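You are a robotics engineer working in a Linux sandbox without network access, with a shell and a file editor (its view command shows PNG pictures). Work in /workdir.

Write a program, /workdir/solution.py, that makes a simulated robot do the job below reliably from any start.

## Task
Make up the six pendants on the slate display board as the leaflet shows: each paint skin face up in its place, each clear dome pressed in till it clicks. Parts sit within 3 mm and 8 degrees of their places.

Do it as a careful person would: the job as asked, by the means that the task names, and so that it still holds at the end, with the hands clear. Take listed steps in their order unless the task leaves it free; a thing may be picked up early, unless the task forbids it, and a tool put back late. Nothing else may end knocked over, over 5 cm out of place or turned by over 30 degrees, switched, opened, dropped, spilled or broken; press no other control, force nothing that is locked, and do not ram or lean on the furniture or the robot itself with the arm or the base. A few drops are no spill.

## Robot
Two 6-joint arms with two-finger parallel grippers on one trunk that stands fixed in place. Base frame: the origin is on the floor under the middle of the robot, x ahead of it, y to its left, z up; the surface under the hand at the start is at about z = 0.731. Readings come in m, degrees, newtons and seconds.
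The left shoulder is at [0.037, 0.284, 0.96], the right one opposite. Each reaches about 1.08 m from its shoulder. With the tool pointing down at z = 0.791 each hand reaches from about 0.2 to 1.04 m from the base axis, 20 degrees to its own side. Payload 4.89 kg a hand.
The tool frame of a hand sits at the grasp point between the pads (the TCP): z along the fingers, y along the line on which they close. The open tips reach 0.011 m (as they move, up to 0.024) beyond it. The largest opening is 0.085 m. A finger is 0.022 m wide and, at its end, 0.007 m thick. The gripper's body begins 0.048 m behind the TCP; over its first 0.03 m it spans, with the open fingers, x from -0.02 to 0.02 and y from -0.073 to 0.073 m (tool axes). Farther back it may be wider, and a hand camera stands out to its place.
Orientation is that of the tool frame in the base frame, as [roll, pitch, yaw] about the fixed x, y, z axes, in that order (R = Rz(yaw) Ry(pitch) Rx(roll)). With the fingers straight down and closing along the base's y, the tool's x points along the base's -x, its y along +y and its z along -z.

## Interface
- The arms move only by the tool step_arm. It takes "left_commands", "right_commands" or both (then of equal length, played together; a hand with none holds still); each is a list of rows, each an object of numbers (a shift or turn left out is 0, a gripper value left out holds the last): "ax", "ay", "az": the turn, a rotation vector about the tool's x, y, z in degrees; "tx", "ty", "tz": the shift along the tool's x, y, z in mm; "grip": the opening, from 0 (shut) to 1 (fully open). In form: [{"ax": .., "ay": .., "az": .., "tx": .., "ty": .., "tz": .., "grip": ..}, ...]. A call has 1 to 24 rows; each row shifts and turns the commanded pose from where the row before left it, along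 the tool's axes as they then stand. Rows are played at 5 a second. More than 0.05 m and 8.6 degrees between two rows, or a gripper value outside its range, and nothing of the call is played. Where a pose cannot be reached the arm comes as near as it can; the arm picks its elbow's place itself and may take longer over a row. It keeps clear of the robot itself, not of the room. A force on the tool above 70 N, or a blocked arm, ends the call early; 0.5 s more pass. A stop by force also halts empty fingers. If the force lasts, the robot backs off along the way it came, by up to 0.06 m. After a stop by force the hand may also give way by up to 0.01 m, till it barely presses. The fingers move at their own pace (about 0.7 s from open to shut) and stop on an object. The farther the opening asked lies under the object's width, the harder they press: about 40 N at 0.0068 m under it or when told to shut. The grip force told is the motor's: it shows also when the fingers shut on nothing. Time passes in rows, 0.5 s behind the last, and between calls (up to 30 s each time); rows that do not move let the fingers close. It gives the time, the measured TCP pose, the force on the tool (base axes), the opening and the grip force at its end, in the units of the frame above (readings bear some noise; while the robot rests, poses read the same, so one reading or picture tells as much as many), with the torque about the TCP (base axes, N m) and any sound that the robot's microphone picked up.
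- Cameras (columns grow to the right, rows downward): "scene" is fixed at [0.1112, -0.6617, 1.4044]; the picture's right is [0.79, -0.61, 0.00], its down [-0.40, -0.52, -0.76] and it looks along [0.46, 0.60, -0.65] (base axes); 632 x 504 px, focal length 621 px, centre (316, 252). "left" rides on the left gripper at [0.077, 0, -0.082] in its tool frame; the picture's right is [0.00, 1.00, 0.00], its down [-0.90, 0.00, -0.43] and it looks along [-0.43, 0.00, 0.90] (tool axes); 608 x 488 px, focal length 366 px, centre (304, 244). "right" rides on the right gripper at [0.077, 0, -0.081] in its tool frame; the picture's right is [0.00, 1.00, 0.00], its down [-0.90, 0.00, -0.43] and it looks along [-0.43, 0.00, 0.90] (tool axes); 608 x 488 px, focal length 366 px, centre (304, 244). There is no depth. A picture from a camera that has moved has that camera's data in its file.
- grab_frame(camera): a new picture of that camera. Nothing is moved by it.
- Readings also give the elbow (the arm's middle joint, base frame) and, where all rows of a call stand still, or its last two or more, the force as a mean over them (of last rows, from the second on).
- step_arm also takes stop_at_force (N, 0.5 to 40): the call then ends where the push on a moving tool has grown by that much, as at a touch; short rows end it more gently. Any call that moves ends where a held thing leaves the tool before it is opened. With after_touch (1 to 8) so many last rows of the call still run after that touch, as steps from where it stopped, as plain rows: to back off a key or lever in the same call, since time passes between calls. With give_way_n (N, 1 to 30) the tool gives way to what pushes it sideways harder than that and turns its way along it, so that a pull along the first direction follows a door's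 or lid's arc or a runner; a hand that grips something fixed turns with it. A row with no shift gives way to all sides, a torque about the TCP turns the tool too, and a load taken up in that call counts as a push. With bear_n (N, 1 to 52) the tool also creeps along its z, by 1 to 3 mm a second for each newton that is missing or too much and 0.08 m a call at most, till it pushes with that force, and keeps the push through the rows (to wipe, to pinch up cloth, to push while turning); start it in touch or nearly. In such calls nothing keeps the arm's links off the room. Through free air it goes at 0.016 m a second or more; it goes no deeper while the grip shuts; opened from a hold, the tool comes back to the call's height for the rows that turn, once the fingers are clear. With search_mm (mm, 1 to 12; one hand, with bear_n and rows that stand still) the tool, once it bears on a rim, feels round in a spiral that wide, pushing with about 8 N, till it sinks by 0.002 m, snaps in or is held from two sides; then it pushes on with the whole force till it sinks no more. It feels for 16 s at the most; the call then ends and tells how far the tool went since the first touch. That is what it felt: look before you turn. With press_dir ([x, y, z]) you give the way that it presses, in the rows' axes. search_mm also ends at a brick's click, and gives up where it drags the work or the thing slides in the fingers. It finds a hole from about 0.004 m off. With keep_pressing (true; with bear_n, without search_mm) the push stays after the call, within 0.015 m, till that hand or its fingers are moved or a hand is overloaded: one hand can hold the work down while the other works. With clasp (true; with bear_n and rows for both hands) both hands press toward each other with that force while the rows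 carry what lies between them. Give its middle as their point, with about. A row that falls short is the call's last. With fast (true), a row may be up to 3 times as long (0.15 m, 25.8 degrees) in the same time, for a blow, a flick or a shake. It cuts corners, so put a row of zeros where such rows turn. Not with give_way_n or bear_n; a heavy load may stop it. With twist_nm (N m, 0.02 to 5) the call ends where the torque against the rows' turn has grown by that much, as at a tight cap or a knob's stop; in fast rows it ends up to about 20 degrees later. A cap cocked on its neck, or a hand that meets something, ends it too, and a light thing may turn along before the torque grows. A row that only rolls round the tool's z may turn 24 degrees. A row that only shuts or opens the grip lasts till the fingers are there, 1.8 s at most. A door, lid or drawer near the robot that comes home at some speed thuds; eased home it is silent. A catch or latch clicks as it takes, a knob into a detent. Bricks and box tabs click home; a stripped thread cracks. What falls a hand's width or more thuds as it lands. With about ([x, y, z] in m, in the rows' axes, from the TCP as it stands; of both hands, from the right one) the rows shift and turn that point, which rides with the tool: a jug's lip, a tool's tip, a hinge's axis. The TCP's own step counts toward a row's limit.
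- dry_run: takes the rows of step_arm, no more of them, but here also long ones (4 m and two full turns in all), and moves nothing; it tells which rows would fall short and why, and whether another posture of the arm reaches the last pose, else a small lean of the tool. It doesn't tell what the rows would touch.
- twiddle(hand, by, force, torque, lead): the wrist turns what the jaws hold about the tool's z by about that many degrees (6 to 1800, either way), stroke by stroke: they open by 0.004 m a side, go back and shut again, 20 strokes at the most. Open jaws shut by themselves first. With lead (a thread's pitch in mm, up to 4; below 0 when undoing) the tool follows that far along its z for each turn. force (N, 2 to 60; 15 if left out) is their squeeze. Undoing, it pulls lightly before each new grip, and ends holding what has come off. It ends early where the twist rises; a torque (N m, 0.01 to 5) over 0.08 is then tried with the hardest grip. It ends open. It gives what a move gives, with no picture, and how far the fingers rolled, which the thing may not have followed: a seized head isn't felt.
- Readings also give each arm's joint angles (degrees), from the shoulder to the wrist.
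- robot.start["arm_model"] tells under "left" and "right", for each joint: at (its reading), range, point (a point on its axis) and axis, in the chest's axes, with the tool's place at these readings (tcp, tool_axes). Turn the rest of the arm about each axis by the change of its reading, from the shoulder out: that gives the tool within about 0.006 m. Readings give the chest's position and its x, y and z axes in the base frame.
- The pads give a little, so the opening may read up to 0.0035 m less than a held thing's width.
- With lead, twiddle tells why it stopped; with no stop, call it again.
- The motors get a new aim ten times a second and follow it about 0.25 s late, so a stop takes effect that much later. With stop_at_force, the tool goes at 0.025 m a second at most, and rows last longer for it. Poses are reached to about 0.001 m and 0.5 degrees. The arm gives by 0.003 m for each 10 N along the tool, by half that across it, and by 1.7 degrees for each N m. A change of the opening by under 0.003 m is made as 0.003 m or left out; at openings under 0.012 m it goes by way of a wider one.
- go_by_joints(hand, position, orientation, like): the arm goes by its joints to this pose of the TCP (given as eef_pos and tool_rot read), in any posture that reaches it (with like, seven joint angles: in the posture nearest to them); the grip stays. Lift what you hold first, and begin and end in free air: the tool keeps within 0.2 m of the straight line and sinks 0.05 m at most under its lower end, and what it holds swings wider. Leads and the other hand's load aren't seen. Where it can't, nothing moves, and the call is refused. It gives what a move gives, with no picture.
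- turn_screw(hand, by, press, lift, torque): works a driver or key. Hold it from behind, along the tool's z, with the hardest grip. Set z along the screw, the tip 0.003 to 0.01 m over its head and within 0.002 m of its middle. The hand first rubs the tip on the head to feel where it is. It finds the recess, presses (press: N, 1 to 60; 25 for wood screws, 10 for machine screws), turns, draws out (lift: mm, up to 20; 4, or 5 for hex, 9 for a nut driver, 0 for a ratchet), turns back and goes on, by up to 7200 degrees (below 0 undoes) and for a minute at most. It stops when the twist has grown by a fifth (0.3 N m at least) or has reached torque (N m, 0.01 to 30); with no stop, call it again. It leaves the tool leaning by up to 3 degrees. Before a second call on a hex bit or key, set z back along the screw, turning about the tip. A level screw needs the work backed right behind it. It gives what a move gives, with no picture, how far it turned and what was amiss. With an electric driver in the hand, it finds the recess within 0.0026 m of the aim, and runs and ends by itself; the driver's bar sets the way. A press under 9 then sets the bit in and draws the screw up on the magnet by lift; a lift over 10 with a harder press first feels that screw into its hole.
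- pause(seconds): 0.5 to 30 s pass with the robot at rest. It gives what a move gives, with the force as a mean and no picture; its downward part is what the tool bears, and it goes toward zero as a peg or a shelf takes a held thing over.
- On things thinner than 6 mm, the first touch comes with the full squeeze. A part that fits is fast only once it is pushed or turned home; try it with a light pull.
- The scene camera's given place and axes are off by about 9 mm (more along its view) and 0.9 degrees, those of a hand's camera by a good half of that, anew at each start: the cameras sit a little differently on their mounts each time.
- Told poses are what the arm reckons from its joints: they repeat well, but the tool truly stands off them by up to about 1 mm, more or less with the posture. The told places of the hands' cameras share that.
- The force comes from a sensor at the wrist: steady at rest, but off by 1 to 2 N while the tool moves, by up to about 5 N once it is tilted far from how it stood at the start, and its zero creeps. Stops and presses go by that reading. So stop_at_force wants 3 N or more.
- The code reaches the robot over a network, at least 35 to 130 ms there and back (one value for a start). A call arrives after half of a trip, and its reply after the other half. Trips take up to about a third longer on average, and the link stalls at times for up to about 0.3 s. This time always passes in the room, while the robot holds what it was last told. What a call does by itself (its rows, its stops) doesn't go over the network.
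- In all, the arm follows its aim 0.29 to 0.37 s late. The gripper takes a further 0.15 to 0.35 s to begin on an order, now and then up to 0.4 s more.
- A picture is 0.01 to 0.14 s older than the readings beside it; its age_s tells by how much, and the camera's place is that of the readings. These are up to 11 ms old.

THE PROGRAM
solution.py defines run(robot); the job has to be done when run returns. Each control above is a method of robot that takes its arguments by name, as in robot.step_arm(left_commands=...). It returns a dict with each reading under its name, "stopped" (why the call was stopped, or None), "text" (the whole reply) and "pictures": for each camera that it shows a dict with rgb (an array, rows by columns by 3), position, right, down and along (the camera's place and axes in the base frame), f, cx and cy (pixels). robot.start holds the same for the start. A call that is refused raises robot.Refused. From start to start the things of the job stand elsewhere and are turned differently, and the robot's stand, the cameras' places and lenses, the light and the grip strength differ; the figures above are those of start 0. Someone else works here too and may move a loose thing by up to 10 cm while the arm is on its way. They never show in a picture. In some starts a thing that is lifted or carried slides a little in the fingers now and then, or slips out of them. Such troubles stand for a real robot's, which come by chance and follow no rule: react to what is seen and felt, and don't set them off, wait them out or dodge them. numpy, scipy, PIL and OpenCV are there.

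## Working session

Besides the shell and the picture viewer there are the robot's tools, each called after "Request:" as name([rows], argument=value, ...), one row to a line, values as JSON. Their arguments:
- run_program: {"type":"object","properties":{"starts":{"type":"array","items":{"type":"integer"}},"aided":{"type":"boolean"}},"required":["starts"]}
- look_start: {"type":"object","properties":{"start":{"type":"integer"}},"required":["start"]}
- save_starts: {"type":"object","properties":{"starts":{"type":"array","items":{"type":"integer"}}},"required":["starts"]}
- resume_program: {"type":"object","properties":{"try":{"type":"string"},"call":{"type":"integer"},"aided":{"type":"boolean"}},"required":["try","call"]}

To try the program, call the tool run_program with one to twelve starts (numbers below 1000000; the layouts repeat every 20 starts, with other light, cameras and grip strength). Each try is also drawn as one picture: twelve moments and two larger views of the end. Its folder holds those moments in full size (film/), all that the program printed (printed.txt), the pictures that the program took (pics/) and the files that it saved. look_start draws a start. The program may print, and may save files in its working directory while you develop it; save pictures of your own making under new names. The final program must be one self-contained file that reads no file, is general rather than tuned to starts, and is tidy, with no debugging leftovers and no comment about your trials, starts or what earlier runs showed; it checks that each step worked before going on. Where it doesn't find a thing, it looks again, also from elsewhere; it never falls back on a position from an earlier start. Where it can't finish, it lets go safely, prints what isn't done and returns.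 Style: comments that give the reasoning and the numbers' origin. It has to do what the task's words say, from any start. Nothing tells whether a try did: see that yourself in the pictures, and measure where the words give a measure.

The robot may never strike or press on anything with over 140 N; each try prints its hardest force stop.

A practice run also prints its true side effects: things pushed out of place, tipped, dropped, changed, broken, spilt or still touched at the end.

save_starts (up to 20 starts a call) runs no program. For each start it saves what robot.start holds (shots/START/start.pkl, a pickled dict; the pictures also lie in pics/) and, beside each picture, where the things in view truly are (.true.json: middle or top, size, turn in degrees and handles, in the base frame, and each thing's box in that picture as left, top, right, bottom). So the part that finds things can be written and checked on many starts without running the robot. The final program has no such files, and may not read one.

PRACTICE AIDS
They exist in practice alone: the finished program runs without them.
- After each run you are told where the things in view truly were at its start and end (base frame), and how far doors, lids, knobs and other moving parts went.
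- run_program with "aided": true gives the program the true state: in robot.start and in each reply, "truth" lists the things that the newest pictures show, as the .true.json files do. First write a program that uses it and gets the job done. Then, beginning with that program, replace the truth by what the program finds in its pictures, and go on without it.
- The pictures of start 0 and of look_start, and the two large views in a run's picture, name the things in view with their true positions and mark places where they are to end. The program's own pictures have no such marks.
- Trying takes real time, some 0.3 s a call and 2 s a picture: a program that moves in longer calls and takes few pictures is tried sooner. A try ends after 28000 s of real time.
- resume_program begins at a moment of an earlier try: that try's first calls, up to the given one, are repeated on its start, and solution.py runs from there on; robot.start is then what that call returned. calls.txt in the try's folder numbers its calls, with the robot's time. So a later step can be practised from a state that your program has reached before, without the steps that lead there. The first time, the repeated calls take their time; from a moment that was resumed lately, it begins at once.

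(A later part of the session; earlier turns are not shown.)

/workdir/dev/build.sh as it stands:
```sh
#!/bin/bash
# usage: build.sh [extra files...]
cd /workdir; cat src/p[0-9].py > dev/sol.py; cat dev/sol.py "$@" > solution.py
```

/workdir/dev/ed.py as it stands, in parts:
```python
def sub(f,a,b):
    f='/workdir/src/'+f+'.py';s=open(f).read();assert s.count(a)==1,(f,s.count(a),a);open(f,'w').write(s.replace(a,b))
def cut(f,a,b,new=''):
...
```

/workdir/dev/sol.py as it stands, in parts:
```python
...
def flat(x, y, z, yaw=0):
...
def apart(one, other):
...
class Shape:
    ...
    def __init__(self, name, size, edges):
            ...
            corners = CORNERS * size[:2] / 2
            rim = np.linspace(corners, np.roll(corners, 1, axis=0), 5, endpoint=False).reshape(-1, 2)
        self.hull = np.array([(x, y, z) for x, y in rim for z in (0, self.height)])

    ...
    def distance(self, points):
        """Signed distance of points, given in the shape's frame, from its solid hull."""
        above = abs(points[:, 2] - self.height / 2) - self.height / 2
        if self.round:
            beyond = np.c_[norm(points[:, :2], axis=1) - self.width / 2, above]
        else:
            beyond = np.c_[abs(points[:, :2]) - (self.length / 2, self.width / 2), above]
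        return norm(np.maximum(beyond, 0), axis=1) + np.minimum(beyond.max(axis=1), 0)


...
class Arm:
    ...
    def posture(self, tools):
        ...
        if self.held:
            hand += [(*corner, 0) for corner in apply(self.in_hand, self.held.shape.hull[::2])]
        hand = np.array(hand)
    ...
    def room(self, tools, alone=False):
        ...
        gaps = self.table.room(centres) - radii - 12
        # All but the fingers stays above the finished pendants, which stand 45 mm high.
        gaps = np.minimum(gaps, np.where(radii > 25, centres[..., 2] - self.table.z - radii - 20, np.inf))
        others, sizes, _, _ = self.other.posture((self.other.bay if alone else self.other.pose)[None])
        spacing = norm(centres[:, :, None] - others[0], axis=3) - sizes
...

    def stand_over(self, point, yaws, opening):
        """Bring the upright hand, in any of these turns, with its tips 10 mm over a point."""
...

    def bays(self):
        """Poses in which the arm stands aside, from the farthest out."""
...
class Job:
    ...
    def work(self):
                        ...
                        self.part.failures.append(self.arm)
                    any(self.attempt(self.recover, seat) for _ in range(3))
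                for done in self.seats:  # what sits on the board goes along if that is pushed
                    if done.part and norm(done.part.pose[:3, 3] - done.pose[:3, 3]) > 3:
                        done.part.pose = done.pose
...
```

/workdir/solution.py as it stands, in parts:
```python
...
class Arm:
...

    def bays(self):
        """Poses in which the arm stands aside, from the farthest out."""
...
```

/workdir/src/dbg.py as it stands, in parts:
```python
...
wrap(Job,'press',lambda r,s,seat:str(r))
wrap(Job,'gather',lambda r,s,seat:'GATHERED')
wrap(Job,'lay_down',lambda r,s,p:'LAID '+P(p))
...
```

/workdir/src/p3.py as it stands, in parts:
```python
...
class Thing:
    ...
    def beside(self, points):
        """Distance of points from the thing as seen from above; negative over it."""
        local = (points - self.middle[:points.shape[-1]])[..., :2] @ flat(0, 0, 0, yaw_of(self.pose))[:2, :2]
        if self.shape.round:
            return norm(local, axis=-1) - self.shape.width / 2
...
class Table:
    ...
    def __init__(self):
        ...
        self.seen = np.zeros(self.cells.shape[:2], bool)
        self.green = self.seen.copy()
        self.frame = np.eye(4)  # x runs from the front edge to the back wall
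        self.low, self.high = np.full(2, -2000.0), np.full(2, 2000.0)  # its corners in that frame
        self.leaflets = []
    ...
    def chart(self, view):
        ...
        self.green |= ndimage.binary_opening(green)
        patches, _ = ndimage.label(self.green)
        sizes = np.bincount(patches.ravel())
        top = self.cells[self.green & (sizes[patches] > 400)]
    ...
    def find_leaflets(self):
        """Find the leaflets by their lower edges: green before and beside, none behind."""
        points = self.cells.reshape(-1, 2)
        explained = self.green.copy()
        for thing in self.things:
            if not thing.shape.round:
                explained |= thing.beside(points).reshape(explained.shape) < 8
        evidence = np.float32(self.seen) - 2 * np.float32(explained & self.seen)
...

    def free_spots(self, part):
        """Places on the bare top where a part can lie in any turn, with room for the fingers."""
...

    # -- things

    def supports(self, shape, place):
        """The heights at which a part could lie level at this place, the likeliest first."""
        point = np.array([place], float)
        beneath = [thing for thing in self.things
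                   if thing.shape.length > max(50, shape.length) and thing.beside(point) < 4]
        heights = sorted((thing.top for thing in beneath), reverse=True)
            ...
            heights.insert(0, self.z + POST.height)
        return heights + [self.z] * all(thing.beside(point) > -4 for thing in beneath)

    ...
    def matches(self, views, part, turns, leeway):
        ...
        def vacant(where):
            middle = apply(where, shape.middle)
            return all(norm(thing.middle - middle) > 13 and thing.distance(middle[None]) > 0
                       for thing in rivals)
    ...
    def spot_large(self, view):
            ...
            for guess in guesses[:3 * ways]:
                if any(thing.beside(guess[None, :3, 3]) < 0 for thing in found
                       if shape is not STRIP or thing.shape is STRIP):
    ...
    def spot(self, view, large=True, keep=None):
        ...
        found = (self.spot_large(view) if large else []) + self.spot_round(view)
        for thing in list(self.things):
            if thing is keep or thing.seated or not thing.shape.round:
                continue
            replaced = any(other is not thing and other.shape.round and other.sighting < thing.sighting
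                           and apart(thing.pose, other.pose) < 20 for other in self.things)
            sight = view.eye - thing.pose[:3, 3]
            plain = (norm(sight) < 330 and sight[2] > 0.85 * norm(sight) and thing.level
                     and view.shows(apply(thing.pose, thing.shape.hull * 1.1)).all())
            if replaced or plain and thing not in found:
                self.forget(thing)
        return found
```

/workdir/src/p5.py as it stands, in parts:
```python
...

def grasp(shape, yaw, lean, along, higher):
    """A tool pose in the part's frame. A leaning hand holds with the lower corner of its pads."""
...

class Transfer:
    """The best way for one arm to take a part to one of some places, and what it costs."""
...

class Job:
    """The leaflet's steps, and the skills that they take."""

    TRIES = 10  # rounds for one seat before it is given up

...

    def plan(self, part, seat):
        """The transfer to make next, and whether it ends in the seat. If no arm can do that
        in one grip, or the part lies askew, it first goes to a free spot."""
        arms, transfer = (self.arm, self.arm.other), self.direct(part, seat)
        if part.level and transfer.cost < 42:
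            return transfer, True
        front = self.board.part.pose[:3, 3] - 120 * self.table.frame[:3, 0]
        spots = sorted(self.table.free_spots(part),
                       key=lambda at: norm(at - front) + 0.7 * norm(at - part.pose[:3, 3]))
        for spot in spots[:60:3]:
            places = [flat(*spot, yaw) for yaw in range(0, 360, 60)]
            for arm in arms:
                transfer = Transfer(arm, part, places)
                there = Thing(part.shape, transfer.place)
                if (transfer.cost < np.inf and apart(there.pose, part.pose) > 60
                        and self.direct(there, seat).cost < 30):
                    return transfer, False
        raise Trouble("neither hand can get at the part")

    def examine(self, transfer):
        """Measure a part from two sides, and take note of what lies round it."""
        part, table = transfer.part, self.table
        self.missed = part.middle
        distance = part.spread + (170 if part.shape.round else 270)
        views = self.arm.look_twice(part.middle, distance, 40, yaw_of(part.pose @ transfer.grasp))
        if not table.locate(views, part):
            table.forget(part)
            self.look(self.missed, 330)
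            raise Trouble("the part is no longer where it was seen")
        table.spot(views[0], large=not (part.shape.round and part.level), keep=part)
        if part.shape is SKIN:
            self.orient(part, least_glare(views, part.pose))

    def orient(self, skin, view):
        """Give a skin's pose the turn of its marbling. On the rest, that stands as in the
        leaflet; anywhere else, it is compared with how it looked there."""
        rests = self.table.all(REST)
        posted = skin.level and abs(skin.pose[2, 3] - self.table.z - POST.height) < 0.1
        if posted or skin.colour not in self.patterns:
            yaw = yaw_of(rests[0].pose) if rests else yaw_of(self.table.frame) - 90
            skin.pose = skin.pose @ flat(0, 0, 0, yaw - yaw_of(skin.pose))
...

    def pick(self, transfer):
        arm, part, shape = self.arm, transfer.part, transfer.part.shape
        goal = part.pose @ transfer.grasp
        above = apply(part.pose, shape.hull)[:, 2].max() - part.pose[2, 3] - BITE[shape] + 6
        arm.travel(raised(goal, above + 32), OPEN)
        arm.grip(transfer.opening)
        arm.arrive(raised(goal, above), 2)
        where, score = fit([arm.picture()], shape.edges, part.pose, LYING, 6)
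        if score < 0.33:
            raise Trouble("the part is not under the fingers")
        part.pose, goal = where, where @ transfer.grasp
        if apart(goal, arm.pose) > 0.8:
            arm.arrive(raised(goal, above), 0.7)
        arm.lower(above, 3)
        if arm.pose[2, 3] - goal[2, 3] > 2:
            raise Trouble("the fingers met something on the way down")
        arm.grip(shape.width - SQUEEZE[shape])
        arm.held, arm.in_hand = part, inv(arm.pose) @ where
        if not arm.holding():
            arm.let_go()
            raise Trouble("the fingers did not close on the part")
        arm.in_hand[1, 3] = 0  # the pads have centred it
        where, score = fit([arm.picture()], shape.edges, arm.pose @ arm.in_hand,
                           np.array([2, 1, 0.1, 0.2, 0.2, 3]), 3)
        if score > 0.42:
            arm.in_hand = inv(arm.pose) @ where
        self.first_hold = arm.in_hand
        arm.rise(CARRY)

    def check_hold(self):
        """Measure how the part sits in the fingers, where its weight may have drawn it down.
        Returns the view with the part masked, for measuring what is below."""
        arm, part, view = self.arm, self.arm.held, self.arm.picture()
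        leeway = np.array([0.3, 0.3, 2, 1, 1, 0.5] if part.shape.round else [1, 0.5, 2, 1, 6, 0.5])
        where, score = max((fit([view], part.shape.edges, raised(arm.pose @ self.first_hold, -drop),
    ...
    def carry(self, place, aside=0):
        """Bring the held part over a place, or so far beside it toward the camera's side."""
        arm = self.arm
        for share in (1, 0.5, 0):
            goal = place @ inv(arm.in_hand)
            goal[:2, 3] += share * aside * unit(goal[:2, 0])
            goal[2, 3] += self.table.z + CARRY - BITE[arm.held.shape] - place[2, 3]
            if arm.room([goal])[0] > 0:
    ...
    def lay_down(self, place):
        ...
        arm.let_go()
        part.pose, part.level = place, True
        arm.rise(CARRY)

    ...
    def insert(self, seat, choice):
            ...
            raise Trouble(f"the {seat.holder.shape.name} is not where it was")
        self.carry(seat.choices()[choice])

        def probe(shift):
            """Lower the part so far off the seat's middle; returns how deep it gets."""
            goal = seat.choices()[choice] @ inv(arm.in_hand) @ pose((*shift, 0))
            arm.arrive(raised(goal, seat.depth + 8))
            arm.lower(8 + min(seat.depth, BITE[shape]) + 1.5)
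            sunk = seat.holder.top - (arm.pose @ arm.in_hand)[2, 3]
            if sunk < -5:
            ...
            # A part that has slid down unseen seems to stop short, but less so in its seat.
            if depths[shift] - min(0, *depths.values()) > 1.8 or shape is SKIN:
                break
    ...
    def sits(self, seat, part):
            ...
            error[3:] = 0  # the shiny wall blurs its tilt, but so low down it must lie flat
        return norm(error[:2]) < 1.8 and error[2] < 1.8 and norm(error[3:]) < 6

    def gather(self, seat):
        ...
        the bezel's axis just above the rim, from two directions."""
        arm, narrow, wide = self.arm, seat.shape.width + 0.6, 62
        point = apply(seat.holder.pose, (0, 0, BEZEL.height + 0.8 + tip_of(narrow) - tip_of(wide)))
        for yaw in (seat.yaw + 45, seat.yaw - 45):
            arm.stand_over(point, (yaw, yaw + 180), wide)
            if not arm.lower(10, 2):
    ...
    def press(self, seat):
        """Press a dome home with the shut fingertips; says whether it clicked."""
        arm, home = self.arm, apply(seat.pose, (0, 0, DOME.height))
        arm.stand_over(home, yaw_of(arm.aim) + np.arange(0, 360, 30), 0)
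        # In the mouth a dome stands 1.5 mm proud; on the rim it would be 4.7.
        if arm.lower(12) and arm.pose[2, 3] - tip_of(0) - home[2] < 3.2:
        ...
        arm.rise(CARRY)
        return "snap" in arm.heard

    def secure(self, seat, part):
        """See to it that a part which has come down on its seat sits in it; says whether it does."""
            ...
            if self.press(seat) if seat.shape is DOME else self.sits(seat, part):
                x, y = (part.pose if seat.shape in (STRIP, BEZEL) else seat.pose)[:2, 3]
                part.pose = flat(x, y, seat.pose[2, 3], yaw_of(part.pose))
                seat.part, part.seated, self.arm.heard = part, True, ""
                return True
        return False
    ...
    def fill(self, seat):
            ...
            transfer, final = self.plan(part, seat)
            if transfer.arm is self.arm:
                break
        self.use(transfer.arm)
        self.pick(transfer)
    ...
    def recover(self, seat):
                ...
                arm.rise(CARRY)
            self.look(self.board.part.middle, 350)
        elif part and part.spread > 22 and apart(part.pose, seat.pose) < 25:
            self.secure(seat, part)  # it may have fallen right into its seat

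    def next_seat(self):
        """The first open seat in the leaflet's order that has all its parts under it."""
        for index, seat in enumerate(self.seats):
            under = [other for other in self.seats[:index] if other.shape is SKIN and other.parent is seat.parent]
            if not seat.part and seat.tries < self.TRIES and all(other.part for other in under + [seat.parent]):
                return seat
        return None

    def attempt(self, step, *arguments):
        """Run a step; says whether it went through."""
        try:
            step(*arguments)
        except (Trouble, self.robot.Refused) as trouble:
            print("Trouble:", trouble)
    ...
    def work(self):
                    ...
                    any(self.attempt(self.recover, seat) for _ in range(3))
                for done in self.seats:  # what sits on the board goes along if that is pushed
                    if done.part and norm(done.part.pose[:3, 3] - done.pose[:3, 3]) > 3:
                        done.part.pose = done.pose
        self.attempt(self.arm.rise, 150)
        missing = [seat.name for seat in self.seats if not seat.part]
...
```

View /workdir/pics/a.png

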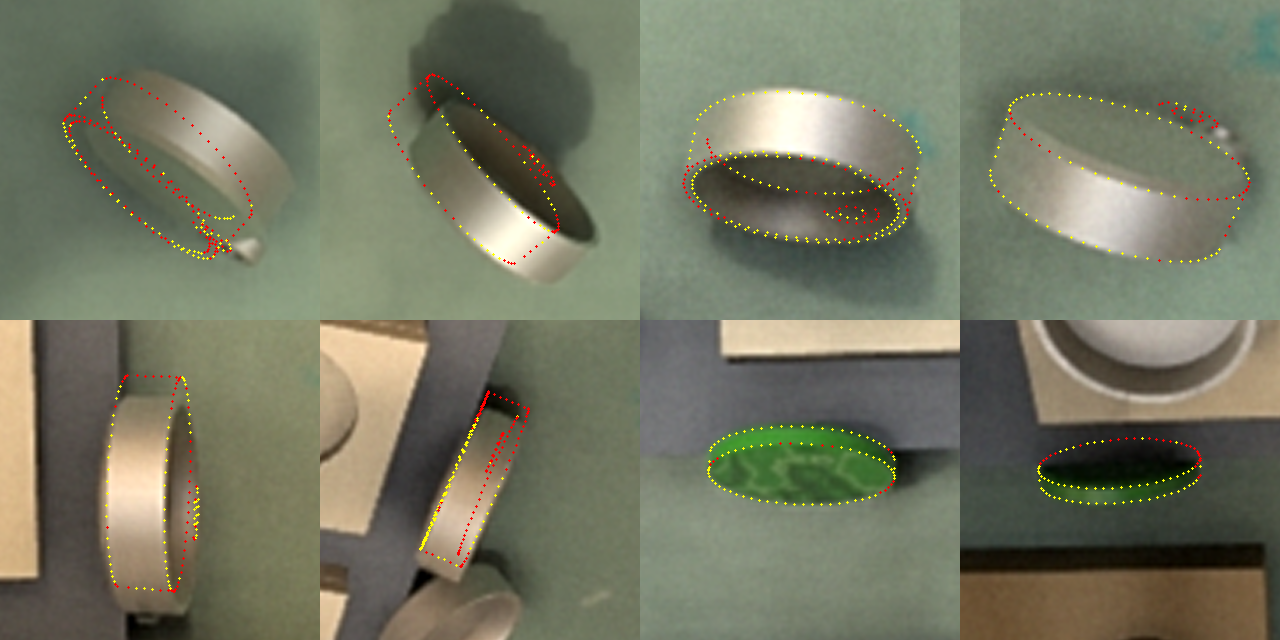

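```bash
cd /workdir/dev; python - <<'E'
from ed import *
cut('p3','    def free_spots(self','    # -- things','''    def bareness(self, points, part):
        """How far round points the top is known to be bare, but for this part."""
        cells = np.moveaxis(points[..., :2] - self.cells[0, 0], -1, 0) / self.CELL
        charted = ndimage.map_coordinates(self.bare, cells, order=0) + 15  # less the charts' parallax
        return np.min([charted] + [thing.beside(points) for thing in self.things if thing is not part],
                      axis=0)

    def free_spots(self, part):
        """Places where a part can lie in any turn, with room for the fingers or to tumble."""
        radius = norm(part.shape.hull[0, :2]) + (50 if part.overturned else 25)
        spots = self.lattice(30, radius + (60 if part.overturned else 20))
        return spots[self.bareness(spots, part) > radius]

    def neighbours(self, part):
        """All that could be in the hand's way at a part."""
        posts = [Thing(POST, rest.pose @ post) for rest in self.all(REST) for post in POSTS]
        return [thing for thing in self.things + posts
                if thing is not part and thing.beside(part.middle) < part.shape.length / 2 + 70]

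''')
sub('p3','''        self.green = self.seen.copy()
''','''        self.green = self.seen.copy()
        self.bare = np.zeros(self.seen.shape)  # distance to where the top was not seen green
''')
sub('p3','''        patches, _ = ndimage.label(self.green)
''','''        self.bare = ndimage.distance_transform_edt(ndimage.binary_closing(self.green, iterations=5),
                                                   self.CELL)
        patches, _ = ndimage.label(self.green)
''')
sub('p3','''        points = self.cells.reshape(-1, 2)
        explained''','''        explained''')
sub('p3','thing.beside(points).reshape(explained.shape) < 8','thing.beside(self.cells) < 8')
sub('p3','''        point = np.array([place], float)
''','')
sub('p3','and thing.beside(point) < 4]','and thing.beside(place) < 4]')
sub('p3','all(thing.beside(point) > -4','all(thing.beside(place) > -4')
sub('p3','thing.beside(guess[None, :3, 3])','thing.beside(guess[:3, 3])')
sub('p3','''        local = (points - self.middle[:points.shape[-1]])[..., :2] @ flat(0, 0, 0, yaw_of(self.pose))[:2, :2]
''','''        local = (points[..., :2] - self.middle[:2]) @ flat(0, 0, 0, yaw_of(self.pose))[:2, :2]
''')
s=open('/workdir/src/p3.py').read();i=s.index('        for thing in list(self.things):\n            if thing is keep')
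open('/workdir/src/p3.py','w').write(s[:i]+'''        for thing in list(self.things):
            shape = thing.shape
            if thing is keep or thing.seated or not (shape.round or shape is STRIP and large):
                continue
            replaced = any(other.sighting < thing.sighting and apart(thing.pose, other.pose) < 20
                           for other in self.things if other.shape.round and shape.round)
            sight = view.eye - thing.pose[:3, 3]
            plain = (norm(sight) < 295 + shape.length and sight[2] > 0.85 * norm(sight)
                     and thing.level and view.shows(apply(thing.pose, shape.hull * 1.1)).all())
            if replaced or plain and thing not in found:
                self.forget(thing)
        return found
''')
sub('p4','''        # All but the fingers stays above the finished pendants, which stand 45 mm high.
        gaps = np.minimum(gaps, np.where(radii > 25, centres[..., 2] - self.table.z - radii - 20, np.inf))
''','''        heights = centres[..., 2] - self.table.z - radii - 20
        gaps = np.minimum(gaps, np.where(radii > 50, heights, np.inf))  # only the hand may come low
''')
sub('p4','apply(self.in_hand, self.held.shape.hull[::2])','apply(self.in_hand, self.held.shape.hull[::10])')
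sub('p1','''            rim = np.linspace(corners, np.roll(corners, 1, axis=0), 5, endpoint=False).reshape(-1, 2)''','''            rim = np.vstack([np.linspace(corners[i - 1], corners[i], 5, False) for i in range(4)])''')
cut('p4','    def stand_over','    def bays','''    def stands(self, point, yaws, opening):
        """The possible poses of the upright hand, in these turns, with the tips 10 mm over a point."""
        goals = np.array([raised(flat(*point, yaw), 10 + tip_of(opening)) @ DOWN for yaw in yaws])
        return goals[np.minimum(self.room(goals, True), self.room(raised(goals, 40), True)) > 0]

''')
cut('p5','class Transfer','class Job','''def plain_ways(part):
    """The ways to hold a part: tool poses at the part and relative to its place, and costs."""
    shape = part.shape
    options = np.array(list(itertools.product(
        range(0, 360, 15 if shape.round else 180), (0, 8, -8, 16, -16, 28, -28, 40),
        (0,) if shape.round else (0, 25, -25, 50, -50),
        (0,) if part.level else (0.3 - BITE[shape], 0, 1.8))))
    grasps = np.array([grasp(shape, *option) for option in options])
    _, lean, along, higher = options.T
    return part.pose @ grasps, grasps, abs(lean) + 0.3 * abs(along) + 4 * higher


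def turning_ways(part):
    """The like for an overturned part. The hand grips it across a level diameter and swings
    from one lean to another; tilted by less than 70, a part that is let go falls on its foot.
    At the table the camera limits the lean to -50, and the wrist to 65."""
    shape, (x, y, _) = part.shape, part.pose[:3, 2]
    base = flat(*part.middle - shape.middle, np.degrees(np.arctan2(y, x)))
    leans, ways = (0, 25, -25, 45, -50, 65), []
    for yaw, first, second in itertools.product(range(0, 360, 15), leans, leans):
        pick, release = base @ grasp(shape, yaw, first), grasp(shape, 0, second)
        in_hand = inv(pick) @ part.pose
        loop = apply(part.pose, (0, 27, 2)) - part.middle
        pinched = shape is BEZEL and abs(loop @ pick[:3, 1]) > 15 and loop[2] > -8
        if abs(in_hand[1, 2]) < 0.1 and not pinched:
            left = tilt_of(release @ in_hand)
            if left < 67 or first == second == 0:  # the latter only brings it into the open
                ways.append((pick, raised(release, -shape.bottom(release @ in_hand)),
                             0.3 * (abs(first) + abs(second)) + left))
    return [np.array(column) for column in zip(*ways)]


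class Transfer:
    """The best way for one arm to take a part to one of some places, and what it costs."""

    # The lowest points of the camera and of the gripper's body when the hand leans.
    BULGES = [(85, 25, -80), (85, -25, -80), (-40, 0, -80), (-45, 0, -150), (-60, 0, -240)]

    def __init__(self, arm, part, places):
        shape, table = part.shape, arm.table
        self.arm, self.part = arm, part
        picks, releases, cost = part.overturned and turning_ways(part) or plain_ways(part)
        # The fingers' outsides, opened by 3 mm a side, at the grip and on the way down to it.
        half, tip = shape.width / 2 + 3, tip_of(shape.width)
        fingers = carried(picks, [(x, side * (half + y), tip - z) for side in (-1, 1)
                                  for x in (-11, -4, 4, 11)
                                  for y, z in ((0, 0), (7, 0), (14, 10), (16, 25), (25, 42))])
        fingers = np.hstack([fingers + (0, 0, rise) for rise in (0.8, 10)])
        gaps = np.where(fingers[..., 2].min(axis=1) > table.z, 12.0, 0)
        for thing in table.neighbours(part):
            # A finger that stays above a thing is not in its way, however near.
            over = fingers[..., 2] > apply(thing.pose, thing.shape.hull)[:, 2].max()
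            gaps = np.minimum(gaps, np.where(over, 12, thing.distance(fingers)).min(axis=1))
        turns, failures = arm.posture(picks)[3], part.failures.count(arm)
        cost += (self.cramp(picks) + np.where(gaps < 0.5, np.inf, 1.5 * (12 - gaps))
                 + 100 * abs(picks[:, 2, 1]) + 0.02 * abs(turns - arm.posture(arm.aim[None])[3])
                 # After each failure, the hand tries from another side.
                 + min(3, failures) * (5 + 5 * np.cos(np.radians(2 * turns + 137 * failures))))
        costs = [cost + self.cramp(tools) + 0.01 * abs(arm.posture(tools)[3] - turns)
                 for tools in np.array(places)[:, None] @ releases]
        self.choice, best = np.unravel_index(np.argmin(costs), np.shape(costs))
        self.cost, self.grasp = np.min(costs), inv(part.pose) @ picks[best]
        self.place = places[self.choice] @ releases[best] @ inv(self.grasp)
        self.opening = shape.width + 6 + np.clip(gaps[best] - 2, 0, 8)

    def cramp(self, tools):
        """A cost for working at these poses: none with ample room, endless without any."""
        arm, bulges = self.arm, carried(tools, self.BULGES)
        room = np.minimum(*(arm.room(raised(tools, rise), alone=True) for rise in (0, 50)))
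        # Nothing on the table stands higher than the finished pendants, at 46 mm.
        low = bulges[..., 2] < arm.table.z + 46
        low[low] = arm.table.bareness(bulges[low], self.part) < 40
        return np.where((room < 2) | low.any(axis=1), np.inf, 0.4 * np.maximum(0, 30 - room))


''')
sub('p1','''        above = abs(points[:, 2] - self.height / 2) - self.height / 2
        if self.round:
            beyond = np.c_[norm(points[:, :2], axis=1) - self.width / 2, above]
        else:
            beyond = np.c_[abs(points[:, :2]) - (self.length / 2, self.width / 2), above]
        return norm(np.maximum(beyond, 0), axis=1) + np.minimum(beyond.max(axis=1), 0)
''','''        beyond = abs(points - self.middle) - np.array([self.length, self.width, self.height]) / 2
        if self.round:
            beyond = np.stack([norm(points[..., :2], axis=-1) - self.width / 2, beyond[..., 2]], -1)
        return norm(np.maximum(beyond, 0), axis=-1) + np.minimum(beyond.max(axis=-1), 0)
''')
sub('p3','thing.distance(middle[None]) > 0','thing.distance(middle) > 0')
sub('p5','def grasp(shape, yaw, lean, along, higher):','def grasp(shape, yaw, lean, along=0, higher=0):')
cut('p5','    def plan(self','    def examine','''    def plan(self, part, seat):
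        """The transfer to make next, if any, and whether it ends in the seat. If no arm can do
        that in one grip, or the part does not lie on its foot, it first goes to a free spot."""
        transfer = self.direct(part, seat)
        if part.level and not part.overturned and transfer.cost < 55:
            return transfer, True
        front = self.board.part.middle - 120 * self.table.frame[:3, 0]
        spots = sorted(self.table.free_spots(part),
                       key=lambda at: norm(at - front) + 0.7 * norm(at - part.middle))
        makeshift = None
        for spot, arm in itertools.product(spots[:150:3], (self.arm, self.arm.other)):
            transfer = Transfer(arm, part, [flat(*spot, yaw) for yaw in range(0, 360, 30)])
            there = Thing(part.shape, flat(*spot, yaw_of(transfer.place)))
            if (transfer.cost < np.inf and apart(there.pose, part.pose) > 60
                    and self.direct(there, seat).cost < 30):
                if tilt_of(transfer.place) < 70:
                    return transfer, False
                makeshift = makeshift or transfer
        return makeshift, False

    def stand_over(self, point, yaws, opening):
        """Bring an upright hand, in any of these turns, with its tips 10 mm over a point."""
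        for arm in (self.arm, self.arm.other):
            goals = arm.stands(point, yaws, opening)
            if len(goals):
                self.use(arm)
                goal = goals[np.argmin(abs(arm.posture(goals)[3] - arm.posture(arm.aim[None])[3]))]
                arm.travel(raised(goal, max(5, self.table.z + CARRY - point[2])))
                arm.grip(opening)
                arm.arrive(goal, 0.8)
                return arm
        raise Trouble("neither hand can stand upright there")

    def drag(self, part):
        """Draw a part that the fingers cannot get round into the open, under their shut tips."""
        shape, hull = part.shape, apply(part.pose, part.shape.hull)
        hindrances = [thing for thing in self.table.neighbours(part) if thing.top > hull[:, 2].min() + 2]

        def freedom(yaw):
            way = hull + np.outer((10, 20, 30), flat(0, 0, 0, yaw)[:3, 1])[:, None]
            inward = apply(inv(self.table.frame), way)[..., 0] - self.table.low[0] - 30
            gaps = [thing.beside(way) for thing in hindrances] + [self.table.room(way) - 80, inward]
            return np.minimum(np.min(gaps, axis=2), 30).sum() + 3 * np.min(gaps)

        yaw = max(range(0, 360, 15), key=freedom)
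        arm = self.stand_over((*part.middle[:2], hull[:, 2].max()), (yaw, yaw + 180), 0)
        arm.lower(10 + np.ptp(hull[:, 2]))
        shift = pose(30 * flat(0, 0, 0, yaw)[:3, 1])
        arm.play([arm.aim] * 3 + between(arm.aim, shift @ arm.aim, stride=3), bear_n=TOUCH)
        part.pose, part.spread = shift @ part.pose, 45
        arm.rise(CARRY)

''')
cut('p5','    def pick(self','    def check_hold','''    def pick(self, transfer):
        arm, part, shape = self.arm, transfer.part, transfer.part.shape
        goal = part.pose @ transfer.grasp
        tips = apply(goal, [(x, 0, tip_of(shape.width)) for x in (-10, 10)])
        above = apply(part.pose, shape.hull)[:, 2].max() - tips[:, 2].min() + 6
        arm.travel(raised(goal, above + 32), OPEN)
        arm.grip(transfer.opening)
        arm.arrive(raised(goal, above), 2)
        if not part.overturned:  # from so steep a lean the camera would add nothing
            where, score = fit([arm.picture()], shape.edges, part.pose, LYING, 6)
            if score < 0.33:
                part.spread = 45
                raise Trouble("the part is not under the fingers")
            part.pose, goal = where, where @ transfer.grasp
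        if apart(goal, arm.pose) > 0.8:
            arm.arrive(raised(goal, above), 0.7)
        arm.lower(above, 3)
        if arm.pose[2, 3] - goal[2, 3] > 2:
            raise Trouble("the fingers met something on the way down")
        arm.grip(shape.width - SQUEEZE[shape])
        arm.held, arm.in_hand = part, inv(arm.pose) @ part.pose
        if not arm.holding():
            arm.let_go()
            raise Trouble("the fingers did not close on the part")
        arm.in_hand[1, 3] -= apply(arm.in_hand, shape.middle)[1]  # the pads have centred it
        if not part.overturned:
            where, score = fit([arm.picture()], shape.edges, arm.pose @ arm.in_hand,
                               np.array([2, 1, 0.1, 0.2, 0.2, 3]), 3)
            if score > 0.42:
                arm.in_hand = inv(arm.pose) @ where
        self.first_hold = arm.in_hand
        arm.rise(CARRY + 15 * part.overturned)

''')
sub('p5','''        if score > 0.42:
            arm.in_hand = inv(arm.pose) @ where
        part.pose = arm.pose @ arm.in_hand
''','''        if score > 0.42:
            arm.in_hand = inv(arm.pose) @ where
            arm.in_hand[2, 3] = max(arm.in_hand[2, 3], self.first_hold[2, 3])
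        part.pose = arm.pose @ arm.in_hand
''')
sub('p5','''BITE[arm.held.shape] - place[2, 3]''','''BITE[shape] - shape.bottom(place)''')
sub('p5','''        arm = self.arm
        for share in (1, 0.5, 0):''','''        arm, shape = self.arm, self.arm.held.shape
        for share in (1, 0.5, 0):''')
sub('p5','''        part.pose, part.level = place, True
''','''        part.pose = flat(*place[:2, 3], self.table.z, yaw_of(place))
        part.level, part.spread = tilt_of(place) < 5, 22 + int(tilt_of(place) / 2)
''')
sub('p5','''            arm.lower(8 + min(seat.depth, BITE[shape]) + 1.5)
''','''            arm.lower(8 + depth + 1.5)
''')
sub('p5','''        self.carry(seat.choices()[choice])

''','''        self.carry(seat.choices()[choice])
        depth = min(seat.depth, BITE[shape])  # by then the part or the fingers have come down

''')
sub('p5','> 1.8 or shape is SKIN:','> depth - 1.4 or shape is SKIN:')
sub('p5','error[2] < 1.8 and','error[2] < (1.8 if part.shape.round else 3) and')
sub('p5','''        arm, narrow, wide = self.arm, seat.shape.width + 0.6, 62
''','''        narrow, wide = seat.shape.width + 0.6, 62
''')
sub('p5','            arm.stand_over(point, (yaw, yaw + 180), wide)','            arm = self.stand_over(point, (yaw, yaw + 180), wide)')
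sub('p5','''        arm, home = self.arm, apply(seat.pose, (0, 0, DOME.height))
        arm.stand_over(home, yaw_of(arm.aim) + np.arange(0, 360, 30), 0)
''','''        home = apply(seat.pose, (0, 0, DOME.height))
        arm = self.stand_over(home, yaw_of(self.arm.aim) + np.arange(0, 360, 30), 0)
''')
sub('p5','''        return "snap" in arm.heard

''','''        return "snap" in arm.heard + arm.other.heard

    def accept(self, seat, part):
        """Note that a part sits in its seat."""
        x, y = (part.pose if seat.shape in (STRIP, BEZEL) else seat.pose)[:2, 3]
        part.pose = flat(x, y, seat.pose[2, 3], yaw_of(part.pose))
        seat.part, part.seated, part.level = part, True, True
        self.arm.heard = self.arm.other.heard = ""
        self.table.things = [part] + [thing for thing in self.table.things
                                      if thing.shape is not part.shape or apart(thing.pose, part.pose) > 12]

''')
sub('p5','''                x, y = (part.pose if seat.shape in (STRIP, BEZEL) else seat.pose)[:2, 3]
                part.pose = flat(x, y, seat.pose[2, 3], yaw_of(part.pose))
                seat.part, part.seated, self.arm.heard = part, True, ""
''','''                self.accept(seat, part)
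''')
sub('p5','''            if transfer.arm is self.arm:
                break
''','''            if transfer is None:
                self.drag(part)
                return
            if transfer.arm is self.arm:
                break
''')
sub('p5','''            self.look(self.board.part.middle, 350)
        elif part and part.spread > 22 and apart(part.pose, seat.pose) < 25:
            self.secure(seat, part)  # it may have fallen right into its seat
''','''            self.look(self.board.part.middle, 350)
            self.follow_board()
            empty = not any(other.part for other in self.seats if other.parent is seat.parent)
            if empty and seat.parent.parent and not self.sits(seat.parent, seat.holder):
                seat.holder.seated, seat.holder.spread, seat.parent.part = False, 80, None
        elif part and part.spread > 45 and apart(part.pose, seat.pose) < 25:
            self.secure(seat, part)  # it may have fallen right into its seat
        # A dome that has fallen into the mouth cannot be seen there, only felt.
        if seat.shape is DOME and not seat.part and self.press(seat):
            self.accept(seat, Thing(DOME, seat.pose))

    def follow_board(self):
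        """What sits on the board goes along if that is moved."""
        for seat in self.seats:
            if seat.part and apart(seat.part.pose, seat.pose) > 3:
                seat.part.pose = seat.pose
''')
cut('p5','                for done in self.seats:','        self.attempt(self.arm.rise','')
sub('p5','TRIES = 10','TRIES = 16')
E
grep -n "places = \[flat(\*spot, yaw_of(arm.pose" -A8 ../src/p5.py
```

```text
549:            places = [flat(*spot, yaw_of(arm.pose @ arm.in_hand)) for spot in self.table.free_spots(part)]
550-            places = [place for place in places if arm.room([place @ inv(arm.in_hand)])[0] > 20]
551-            if places:
552-                self.lay_down(min(places, key=lambda place: apart(place, arm.pose)))
553-            else:
554-                arm.lower(CARRY, 3)
555-                arm.let_go()
556-                arm.rise(CARRY)
557-            self.look(self.board.part.middle, 350)
```

```bash
cd /workdir/dev; python - <<'E'
from ed import *
sub('p5','''            places = [flat(*spot, yaw_of(arm.pose @ arm.in_hand)) for spot in self.table.free_spots(part)]
''','''            held = arm.pose @ arm.in_hand
            places = [pose(spot - (*held[:2, 3], part.shape.bottom(held))) @ held
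                      for spot in self.table.free_spots(part)]
''')
sub('p5','''                    any(self.attempt(self.recover, seat) for _ in range(3))
''','''                    any(self.attempt(self.recover, seat) for _ in range(3))
                self.follow_board()
''')
sub('dbg','''wrap(Job,'gather',''','''wrap(Job,'drag',lambda r,s,p:'DRAGGED '+P(p.pose))
_loc=Table.locate
def loc(s,v,p):
    m='LOC %s %d %d %.0f %.0f %.0f %s %d'%(p.shape.name,v[0].idx,v[1].idx,*p.middle[:2],yaw_of(p.pose),p.colour,p.spread);sp=p.spread
    r=_loc(s,v,p)
    if sp>22 or not r or not p.level and tilt_of(p.pose)>5: log(m,r)
    return r
Table.locate=loc
wrap(Job,'gather',''')
E
cat > ../src/x_flip.py <<'E'

def work(self):
    self.survey();t=self.table;self.missed=self.board.part.middle
    def ex(part,seat):
        tr=self.direct(part,seat);self.use(tr.arm);self.examine(tr)
    def turn(part,seat):
        t0=time.time();tr,_=self.plan(part,seat);log('PLAN %.1fs'%(time.time()-t0),tr and P(tr.place))
        if tr is None: raise Trouble('noplan')
        self.use(tr.arm);self.pick(tr);self.lay_down(tr.place)
    def flip(p): p.pose=p.pose@pose(p.shape.middle,(0,180,0))@pose(-p.shape.middle)
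    def one(seat):
        part=self.part=self.find(seat);part.failures+=[None]*6;ex(part,seat);flip(part);turn(part,seat);ex(part,seat)
        if part.shape is SKIN and not part.overturned: flip(part)
        if part.overturned: turn(part,seat);ex(part,seat)
    for k in (14,2,8,15,3,9,16,10,17):
        if not self.attempt(one,self.Z(k)):
            self.attempt(self.arm.rise,CARRY)
            if self.arm.held: self.arm.lower(80,3);self.arm.let_go();self.arm.rise(CARRY)
def Z(self,k):
    s=self.seats[k];return Seat(s.name,s.shape,self.board,flat(0,0,25),s.colour)
Job.work=work;Job.Z=Z
E
cd ..; dev/build.sh src/dbg.py src/x_flip.py
```

```text
(no output)
```

Request:
run_program(starts=[207], aided=true)

```text
start 207: the program crashed; ended at 82 s after 34 calls; force stops 0; side effects: none; picture: runs/020_start207/film.png
truly, at the start (base frame, m): slate display board middle [0.654, 0.168, 0.751], turned -81.0 degrees; display strip middle [0.46, 0.184, 0.749], turned 91.0 degrees; display strip middle [0.515, 0.558, 0.749], turned -83.0 degrees; pendant bezel middle [0.714, 0.363, 0.748], turned -35.0 degrees; red paint skin disc middle [0.748, -0.005, 0.763], turned -92.0 degrees; pendant bezel middle [0.764, 0.505, 0.748], turned 174.0 degrees; yellow paint skin disc middle [0.744, -0.129, 0.763], turned -92.0 degrees; pendant bezel middle [0.613, 0.37, 0.748], turned -139.0 degrees; green paint skin disc middle [0.686, -0.003, 0.763], turned -92.0 degrees; pendant bezel middle [0.391, 0.341, 0.748], turned 36.0 degrees; blue paint skin disc middle [0.682, -0.127, 0.763], turned -92.0 degrees; pendant bezel middle [0.457, 0.425, 0.748], turned 135.0 degrees; purple paint skin disc middle [0.684, -0.065, 0.763], turned -92.0 degrees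; pendant bezel middle [0.534, 0.355, 0.748], turned -91.0 degrees; pink paint skin disc middle [0.746, -0.067, 0.763], turned -92.0 degrees; clear dome middle [0.916, -0.134, 0.749], turned 159.0 degrees
truly, at the end (base frame, m): slate display board middle [0.654, 0.168, 0.751], turned -81.0 degrees; display strip middle [0.46, 0.184, 0.749], turned 91.0 degrees; display strip middle [0.515, 0.558, 0.749], turned -83.0 degrees; pendant bezel middle [0.714, 0.363, 0.748], turned -35.0 degrees; red paint skin disc middle [0.748, -0.005, 0.763], turned -92.0 degrees; pendant bezel middle [0.764, 0.505, 0.748], turned 174.0 degrees; yellow paint skin disc middle [0.744, -0.129, 0.763], turned -92.0 degrees; pendant bezel middle [0.613, 0.37, 0.748], turned -139.0 degrees; green paint skin disc middle [0.686, -0.003, 0.763], turned -92.0 degrees; pendant bezel middle [0.391, 0.341, 0.748], turned 36.0 degrees; blue paint skin disc middle [0.682, -0.127, 0.763], turned -92.0 degrees; pendant bezel middle [0.457, 0.425, 0.748], turned 135.0 degrees; purple paint skin disc middle [0.684, -0.065, 0.763], turned -92.0 degrees; pendant bezel middle [0.534, 0.355, 0.748], turned -91.0 degrees; pink paint skin disc middle [0.746, -0.067, 0.763], turned -92.0 degrees; clear dome middle [0.916, -0.134, 0.749], turned 159.0 degrees
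Traceback (most recent call last):
  File "solution.py", line 1839, in run
    try: Job(robot).work()
         ~~~~~~~~~~~~~~~^^
  File "solution.py", line 1844, in work
    self.survey();t=self.table;self.missed=self.board.part.middle
    ~~~~~~~~~~~^^
  File "solution.py", line 1790, in w
    r=f(*a,**k);m=post(r,*a,**k)
  File "solution.py", line 1323, in survey
    self.attempt(self.use, arm)
    ~~~~~~~~~~~~^^^^^^^^^^^^^^^
  File "solution.py", line 1739, in attempt
    step(*arguments)
    ~~~~^^^^^^^^^^^^
  File "solution.py", line 1357, in use
    if not self.attempt(arm.calibrate, anchor):
           ~~~~~~~~~~~~^^^^^^^^^^^^^^^^^^^^^^^
  File "solution.py", line 1739, in attempt
    step(*arguments)
    ~~~~^^^^^^^^^^^^
  File "solution.py", line 1790, in w
    r=f(*a,**k);m=post(r,*a,**k)
  File "solution.py", line 1144, in calibrate
    self.stand_over(spot, yaw_of(thing.pose) + np.arange(0, 360, 90), 0)
    ^^^^^^^^^^^^^^^
AttributeError: 'Arm' object has no attribute 'stand_over'
```

```bash
cd /workdir; grep -v -e hold -e picked -e calibrate runs/020_start207/log.txt | cut -c1-140 | head -90
```

```text
  81.6 Traceback (most recent call last):
  File "solution.py", line 1839, in run
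    try: Job(robot).work()
         ~~~~~~~~~~~~~~~^^
  File "solution.py", line 1844, in work
    self.survey();t=self.table;self.missed=self.board.part.middle
    ~~~~~~~~~~~^^
  File "solution.py", line 1790, in w
    r=f(*a,**k);m=post(r,*a,**k)
  File "solution.py", line 1323, in survey
    self.attempt(self.use, arm)
    ~~~~~~~~~~~~^^^^^^^^^^^^^^^
  File "solution.py", line 1739, in attempt
    step(*arguments)
    ~~~~^^^^^^^^^^^^
  File "solution.py", line 1357, in use
           ~~~~~~~~~~~~^^^^^^^^^^^^^^^^^^^^^^^
  File "solution.py", line 1739, in attempt
    step(*arguments)
    ~~~~^^^^^^^^^^^^
  File "solution.py", line 1790, in w
    r=f(*a,**k);m=post(r,*a,**k)
    self.stand_over(spot, yaw_of(thing.pose) + np.arange(0, 360, 90), 0)
    ^^^^^^^^^^^^^^^
AttributeError: 'Arm' object has no attribute 'stand_over'

  81.6 END real 62 cpu 25 pics 15
```

```bash
cd /workdir/dev; python - <<'E'
from ed import *
sub('p4','''    def bays(self):''','''    def stand_over(self, point, yaws, opening):
        goals = self.stands(point, yaws, opening)
        if len(goals) == 0:
            raise Trouble("the hand cannot stand upright there")
        goal = goals[np.argmin(abs(self.posture(goals)[3] - self.posture(self.aim[None])[3]))]
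        self.travel(raised(goal, max(5, self.table.z + CARRY - point[2])))
        self.grip(opening)
        self.arrive(goal, 0.8)

    def bays(self):''')
cut('p5','    def stand_over(self','    def drag','''    def stand_over(self, *stance):
        """Bring an upright hand over a point, changing arms if need be; returns that arm."""
        if len(self.arm.stands(*stance)) == 0 < len(self.arm.other.stands(*stance)):
            self.use(self.arm.other)
        self.arm.stand_over(*stance)
        return self.arm

''')
E
cat > lint.py <<'E'
import ast,sys,builtins,re
src=open('/workdir/solution.py').read();t=ast.parse(src)
cls={}
for c in [n for n in t.body if isinstance(n,ast.ClassDef)]:
    d={n.name for n in c.body if isinstance(n,ast.FunctionDef)}|{x.id for n in c.body if isinstance(n,ast.Assign) for y in n.targets for x in ast.walk(y) if isinstance(x,ast.Name)}
    d|={n.attr for n in ast.walk(c) if isinstance(n,ast.Attribute) and isinstance(n.ctx,ast.Store)};cls[c.name]=d
    for n in ast.walk(c):
        if isinstance(n,ast.Attribute) and isinstance(n.value,ast.Name) and n.value.id=='self' and n.attr not in d and n.attr[:2]!='__': print(c.name,n.lineno,n.attr)
M=dict(arm='Arm',table='Table',part='Thing',thing='Thing',holder='Thing',seat='Seat',view='View',shape='Shape',transfer='Transfer')
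used=set()
for n in ast.walk(t):
    if isinstance(n,ast.Attribute):
        used.add(n.attr);b=getattr(n.value,'id',getattr(n.value,'attr',None))
        if b in M and n.attr not in cls[M[b]]: print(n.lineno,b,n.attr)
names={n.id for n in ast.walk(t) if isinstance(n,ast.Name) and isinstance(n.ctx,ast.Store)}|{n.name for n in ast.walk(t) if isinstance(n,(ast.FunctionDef,ast.ClassDef,ast.ExceptHandler))}|{n.arg for n in ast.walk(t) if isinstance(n,ast.arg)}|{(n.asname or n.name) for n in ast.walk(t) if isinstance(n,ast.alias)}
loads={n.id for n in ast.walk(t) if isinstance(n,ast.Name) and isinstance(n.ctx,ast.Load)}
print('undefined',loads-names-set(dir(builtins)),'unused',names-loads-used-{'_','run','__init__',None})
E
cd ..; dev/build.sh; python dev/lint.py; dev/build.sh src/dbg.py src/x_flip.py
```

```text
undefined set() unused set()
```

Request:
run_program(starts=[207], aided=true)

```text
start 207: the program ran to its end; ended at 1021 s after 392 calls; force stops 0; side effects: none; picture: runs/021_start207/film.png
truly, at the start (base frame, m): slate display board middle [0.654, 0.168, 0.751], turned -81.0 degrees; display strip middle [0.46, 0.184, 0.749], turned 91.0 degrees; display strip middle [0.515, 0.558, 0.749], turned -83.0 degrees; pendant bezel middle [0.714, 0.363, 0.748], turned -35.0 degrees; red paint skin disc middle [0.748, -0.005, 0.763], turned -92.0 degrees; pendant bezel middle [0.764, 0.505, 0.748], turned 174.0 degrees; yellow paint skin disc middle [0.744, -0.129, 0.763], turned -92.0 degrees; pendant bezel middle [0.613, 0.37, 0.748], turned -139.0 degrees; green paint skin disc middle [0.686, -0.003, 0.763], turned -92.0 degrees; pendant bezel middle [0.391, 0.341, 0.748], turned 36.0 degrees; blue paint skin disc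 middle [0.682, -0.127, 0.763], turned -92.0 degrees; pendant bezel middle [0.457, 0.425, 0.748], turned 135.0 degrees; purple paint skin disc middle [0.684, -0.065, 0.763], turned -92.0 degrees; pendant bezel middle [0.534, 0.355, 0.748], turned -91.0 degrees; pink paint skin disc middle [0.746, -0.067, 0.763], turned -92.0 degrees; clear dome middle [0.916, -0.134, 0.749], turned 159.0 degrees
truly, at the end (base frame, m):
```

```bash
cd /workdir; grep -E '^ *[0-9]+\.[0-9] ' runs/021_start207/log.txt | grep -v -e hold -e picked -e calibrate  | cut -c1-130 | head -80
```

```text
  92.0 lower touch True tips 13.9
 133.5 lower touch True tips 18.3
 166.9 survey z 741.7 board(653,167) strip(513,554) strip(460,183) mat(529,-68) skin rest(715,-65) dome(501,-66) dome(550,-36) blu
 166.9 find === dome of the red pendant try 0 #23 (542.0 50.7 739.6 y-0.0 t0.1)
 173.9 LOC dome 23 24 542 51 -0 None 22 True
 173.9 examine #24 (541.2 54.7 754.8 y180.0 t166.7) level False 
 173.9 PLAN 1.4s (580.5 309.7 741.7 y180.0 t0.0)
 173.9 pick left cost 13.5 open 48 tool (540.7 57.6 767.4 y-74.9 t166.7) -> (580.5 309.7 769.7 y-75.0 t180.0)
 200.2 lower touch False tips 6.3
 212.8 lower touch False tips 3.1 foot -2.1
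 216.0 lay_down LAID (580.5 309.7 741.7 y180.0 t0.0)
 220.4 examine #29 (579.1 312.1 741.7 y0.1 t0.0) level True 
 220.4 find === bezel of the red pendant try 0 #30 (609.4 373.6 741.3 y-138.0 t0.3)
 238.3 examine #31 (609.7 373.3 753.7 y-141.1 t180.0) level True TRUE d(-0.2 -0.3) foot742 y-139 t0
 238.3 PLAN 0.1s (653.9 167.9 766.7 y-80.8 t0.0)
 238.3 pick left cost 0.7 open 54 tool (609.7 373.3 769.6 y-81.1 t180.0) -> (653.9 167.9 794.6 y-20.8 t180.0)
 247.0 lower touch False tips 7.1
 259.1 lower touch False tips 28.3 foot 23.3
 262.4 lay_down LAID (653.9 167.9 766.7 y-80.8 t0.0)
 267.9 LOC bezel 35 36 654 168 -81 None 22 True
 267.9 examine #36 (654.1 167.2 773.7 y-66.0 t179.7) level False TRUE d(-0.1 -0.9) foot760 y-79 t0
 267.9 PLAN 10.6s (620.8 399.7 753.8 y-59.6 t179.7)
 267.9 pick left cost 180.7 open 54 tool (654.1 167.2 789.6 y-126.3 t180.0) -> (620.8 399.7 769.7 y-120.0 t180.0)
 289.5 lower touch False tips 28.4
 300.9 lower touch True tips 7.7 foot 13.4
 304.3 lay_down LAID (620.8 399.7 753.8 y-59.6 t179.7)
 308.5 LOC bezel 38 39 621 400 -60 None 111 True
 308.5 examine #39 (620.9 400.1 741.7 y-72.7 t0.0) level True TRUE d(-0.5 -0.5) foot742 y-73 t0
 308.5 find === red skin try 0 #40 (749.1 -6.6 758.3 y-0.0 t0.2)
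 340.5 examine #41 (747.6 -5.2 760.7 y-91.6 t0.0) level True TRUE d(-0.4 -0.2) foot761 y-92 t0
 340.5 PLAN 0.4s (846.4 -30.5 757.1 y112.9 t65.0)
 346.8 pick right cost 111.9 open 48 tool (755.1 -13.1 783.5 y133.4 t130.0) -> (846.4 -52.1 759.0 y-90.0 t115.0)
 359.4 lower touch False tips 27.5
 380.9 lower touch False tips 10.3 foot 15.1
 384.2 lay_down LAID (846.4 -30.5 757.1 y112.9 t65.0)
 389.3 LOC skin 43 44 846 -30 113 red 54 True
 389.3 examine #44 (846.4 -41.1 745.7 y135.0 t180.0) level True TRUE d(0.4 -0.1) foot742 y-45 t180
 389.3 PLAN 13.0s (633.4 -243.8 745.7 y120.0 t180.0)
 389.3 pick right cost 183.0 open 48 tool (846.4 -41.1 765.0 y15.0 t180.0) -> (633.4 -243.8 765.0 y-0.0 t180.0)
 412.6 lower touch False tips 1.7
 424.9 lower touch True tips 0.4 foot 2.9
 428.4 lay_down LAID (633.4 -243.8 745.7 y120.0 t180.0)
 432.7 LOC skin 46 47 633 -244 120 red 112 True
 432.7 examine #47 (633.2 -243.8 741.7 y-152.0 t0.0) level True 
 432.7 find === dome of the yellow pendant try 0 #48 (550.7 -37.4 748.7 y0.0 t0.1)
 439.4 examine #49 (550.8 -37.7 747.7 y-0.0 t0.0) level True 
 439.4 PLAN 21.0s (846.3 -36.3 756.7 y30.0 t180.0)
 439.4 pick right cost 183.2 open 49 tool (550.8 -37.7 773.9 y-0.0 t180.0) -> (846.3 -36.3 767.9 y30.0 t180.0)
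 468.8 lower touch False tips 10.8
 481.6 lower touch False tips 5.5 foot 12.7
 485.0 lay_down LAID (846.3 -36.3 756.7 y30.0 t180.0)
 495.0 LOC dome 51 52 846 -36 30 None 112 True
 495.0 examine #52 (846.7 -35.8 756.7 y-180.0 t180.0) level True 
 495.0 PLAN 18.7s (862.1 -217.5 756.7 y-165.0 t180.0)
 495.0 pick right cost 182.9 open 49 tool (846.7 -35.8 767.9 y15.0 t180.0) -> (862.1 -217.5 767.9 y30.0 t180.0)
 534.3 lower touch False tips 4.7
 546.4 lower touch False tips 5.2 foot 12.7
 549.7 lay_down LAID (862.1 -217.5 756.7 y-165.0 t180.0)
 556.4 LOC dome 54 55 862 -218 -165 None 112 True
 556.4 examine #55 (861.7 -218.7 741.7 y0.0 t0.0) level True 
 556.4 find === bezel of the yellow pendant try 0 #56 (710.5 359.1 741.8 y-36.0 t0.2)
 569.0 examine #57 (710.8 358.9 753.7 y-34.7 t180.0) level True 
 569.0 PLAN 0.1s (653.9 167.9 766.7 y-80.8 t0.0)
 569.0 pick left cost 0.7 open 54 tool (710.8 358.9 769.6 y40.3 t180.0) -> (653.9 167.9 794.6 y-5.8 t180.0)
 577.7 lower touch False tips 8.0
 589.1 lower touch False tips 28.4 foot 22.7
 592.1 lay_down LAID (653.9 167.9 766.7 y-80.8 t0.0)
 598.1 examine #62 (653.9 167.1 759.7 y-83.2 t0.0) level True 
 631.7 find === yellow skin try 0 #71 (744.1 -128.6 760.4 y0.0 t0.1)
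 639.7 examine #72 (743.9 -129.3 760.7 y-91.5 t0.0) level True 
 639.7 PLAN 0.8s (715.3 -308.9 757.1 y73.7 t65.0)
 646.8 pick right cost 100.5 open 48 tool (751.4 -143.2 779.8 y-61.5 t115.0) -> (705.1 -326.6 765.0 y60.0 t130.0)
 660.4 lower touch False tips 29.3
 676.6 lower touch False tips 8.9 foot 15.2
 680.0 lay_down LAID (715.3 -308.9 757.1 y73.7 t65.0)
 685.4 LOC skin 74 75 715 -309 74 yellow 54 True
 685.4 examine #75 (713.7 -313.3 741.7 y-128.0 t0.0) level True 
 685.4 PLAN 0.6s (650.1 -333.9 756.9 y-150.0 t65.0)
 685.4 pick right cost 101.9 open 48 tool (707.0 -321.9 764.5 y52.0 t130.0) -> (668.9 -323.0 758.8 y30.0 t115.0)
 695.2 lower touch False tips 8.7
```

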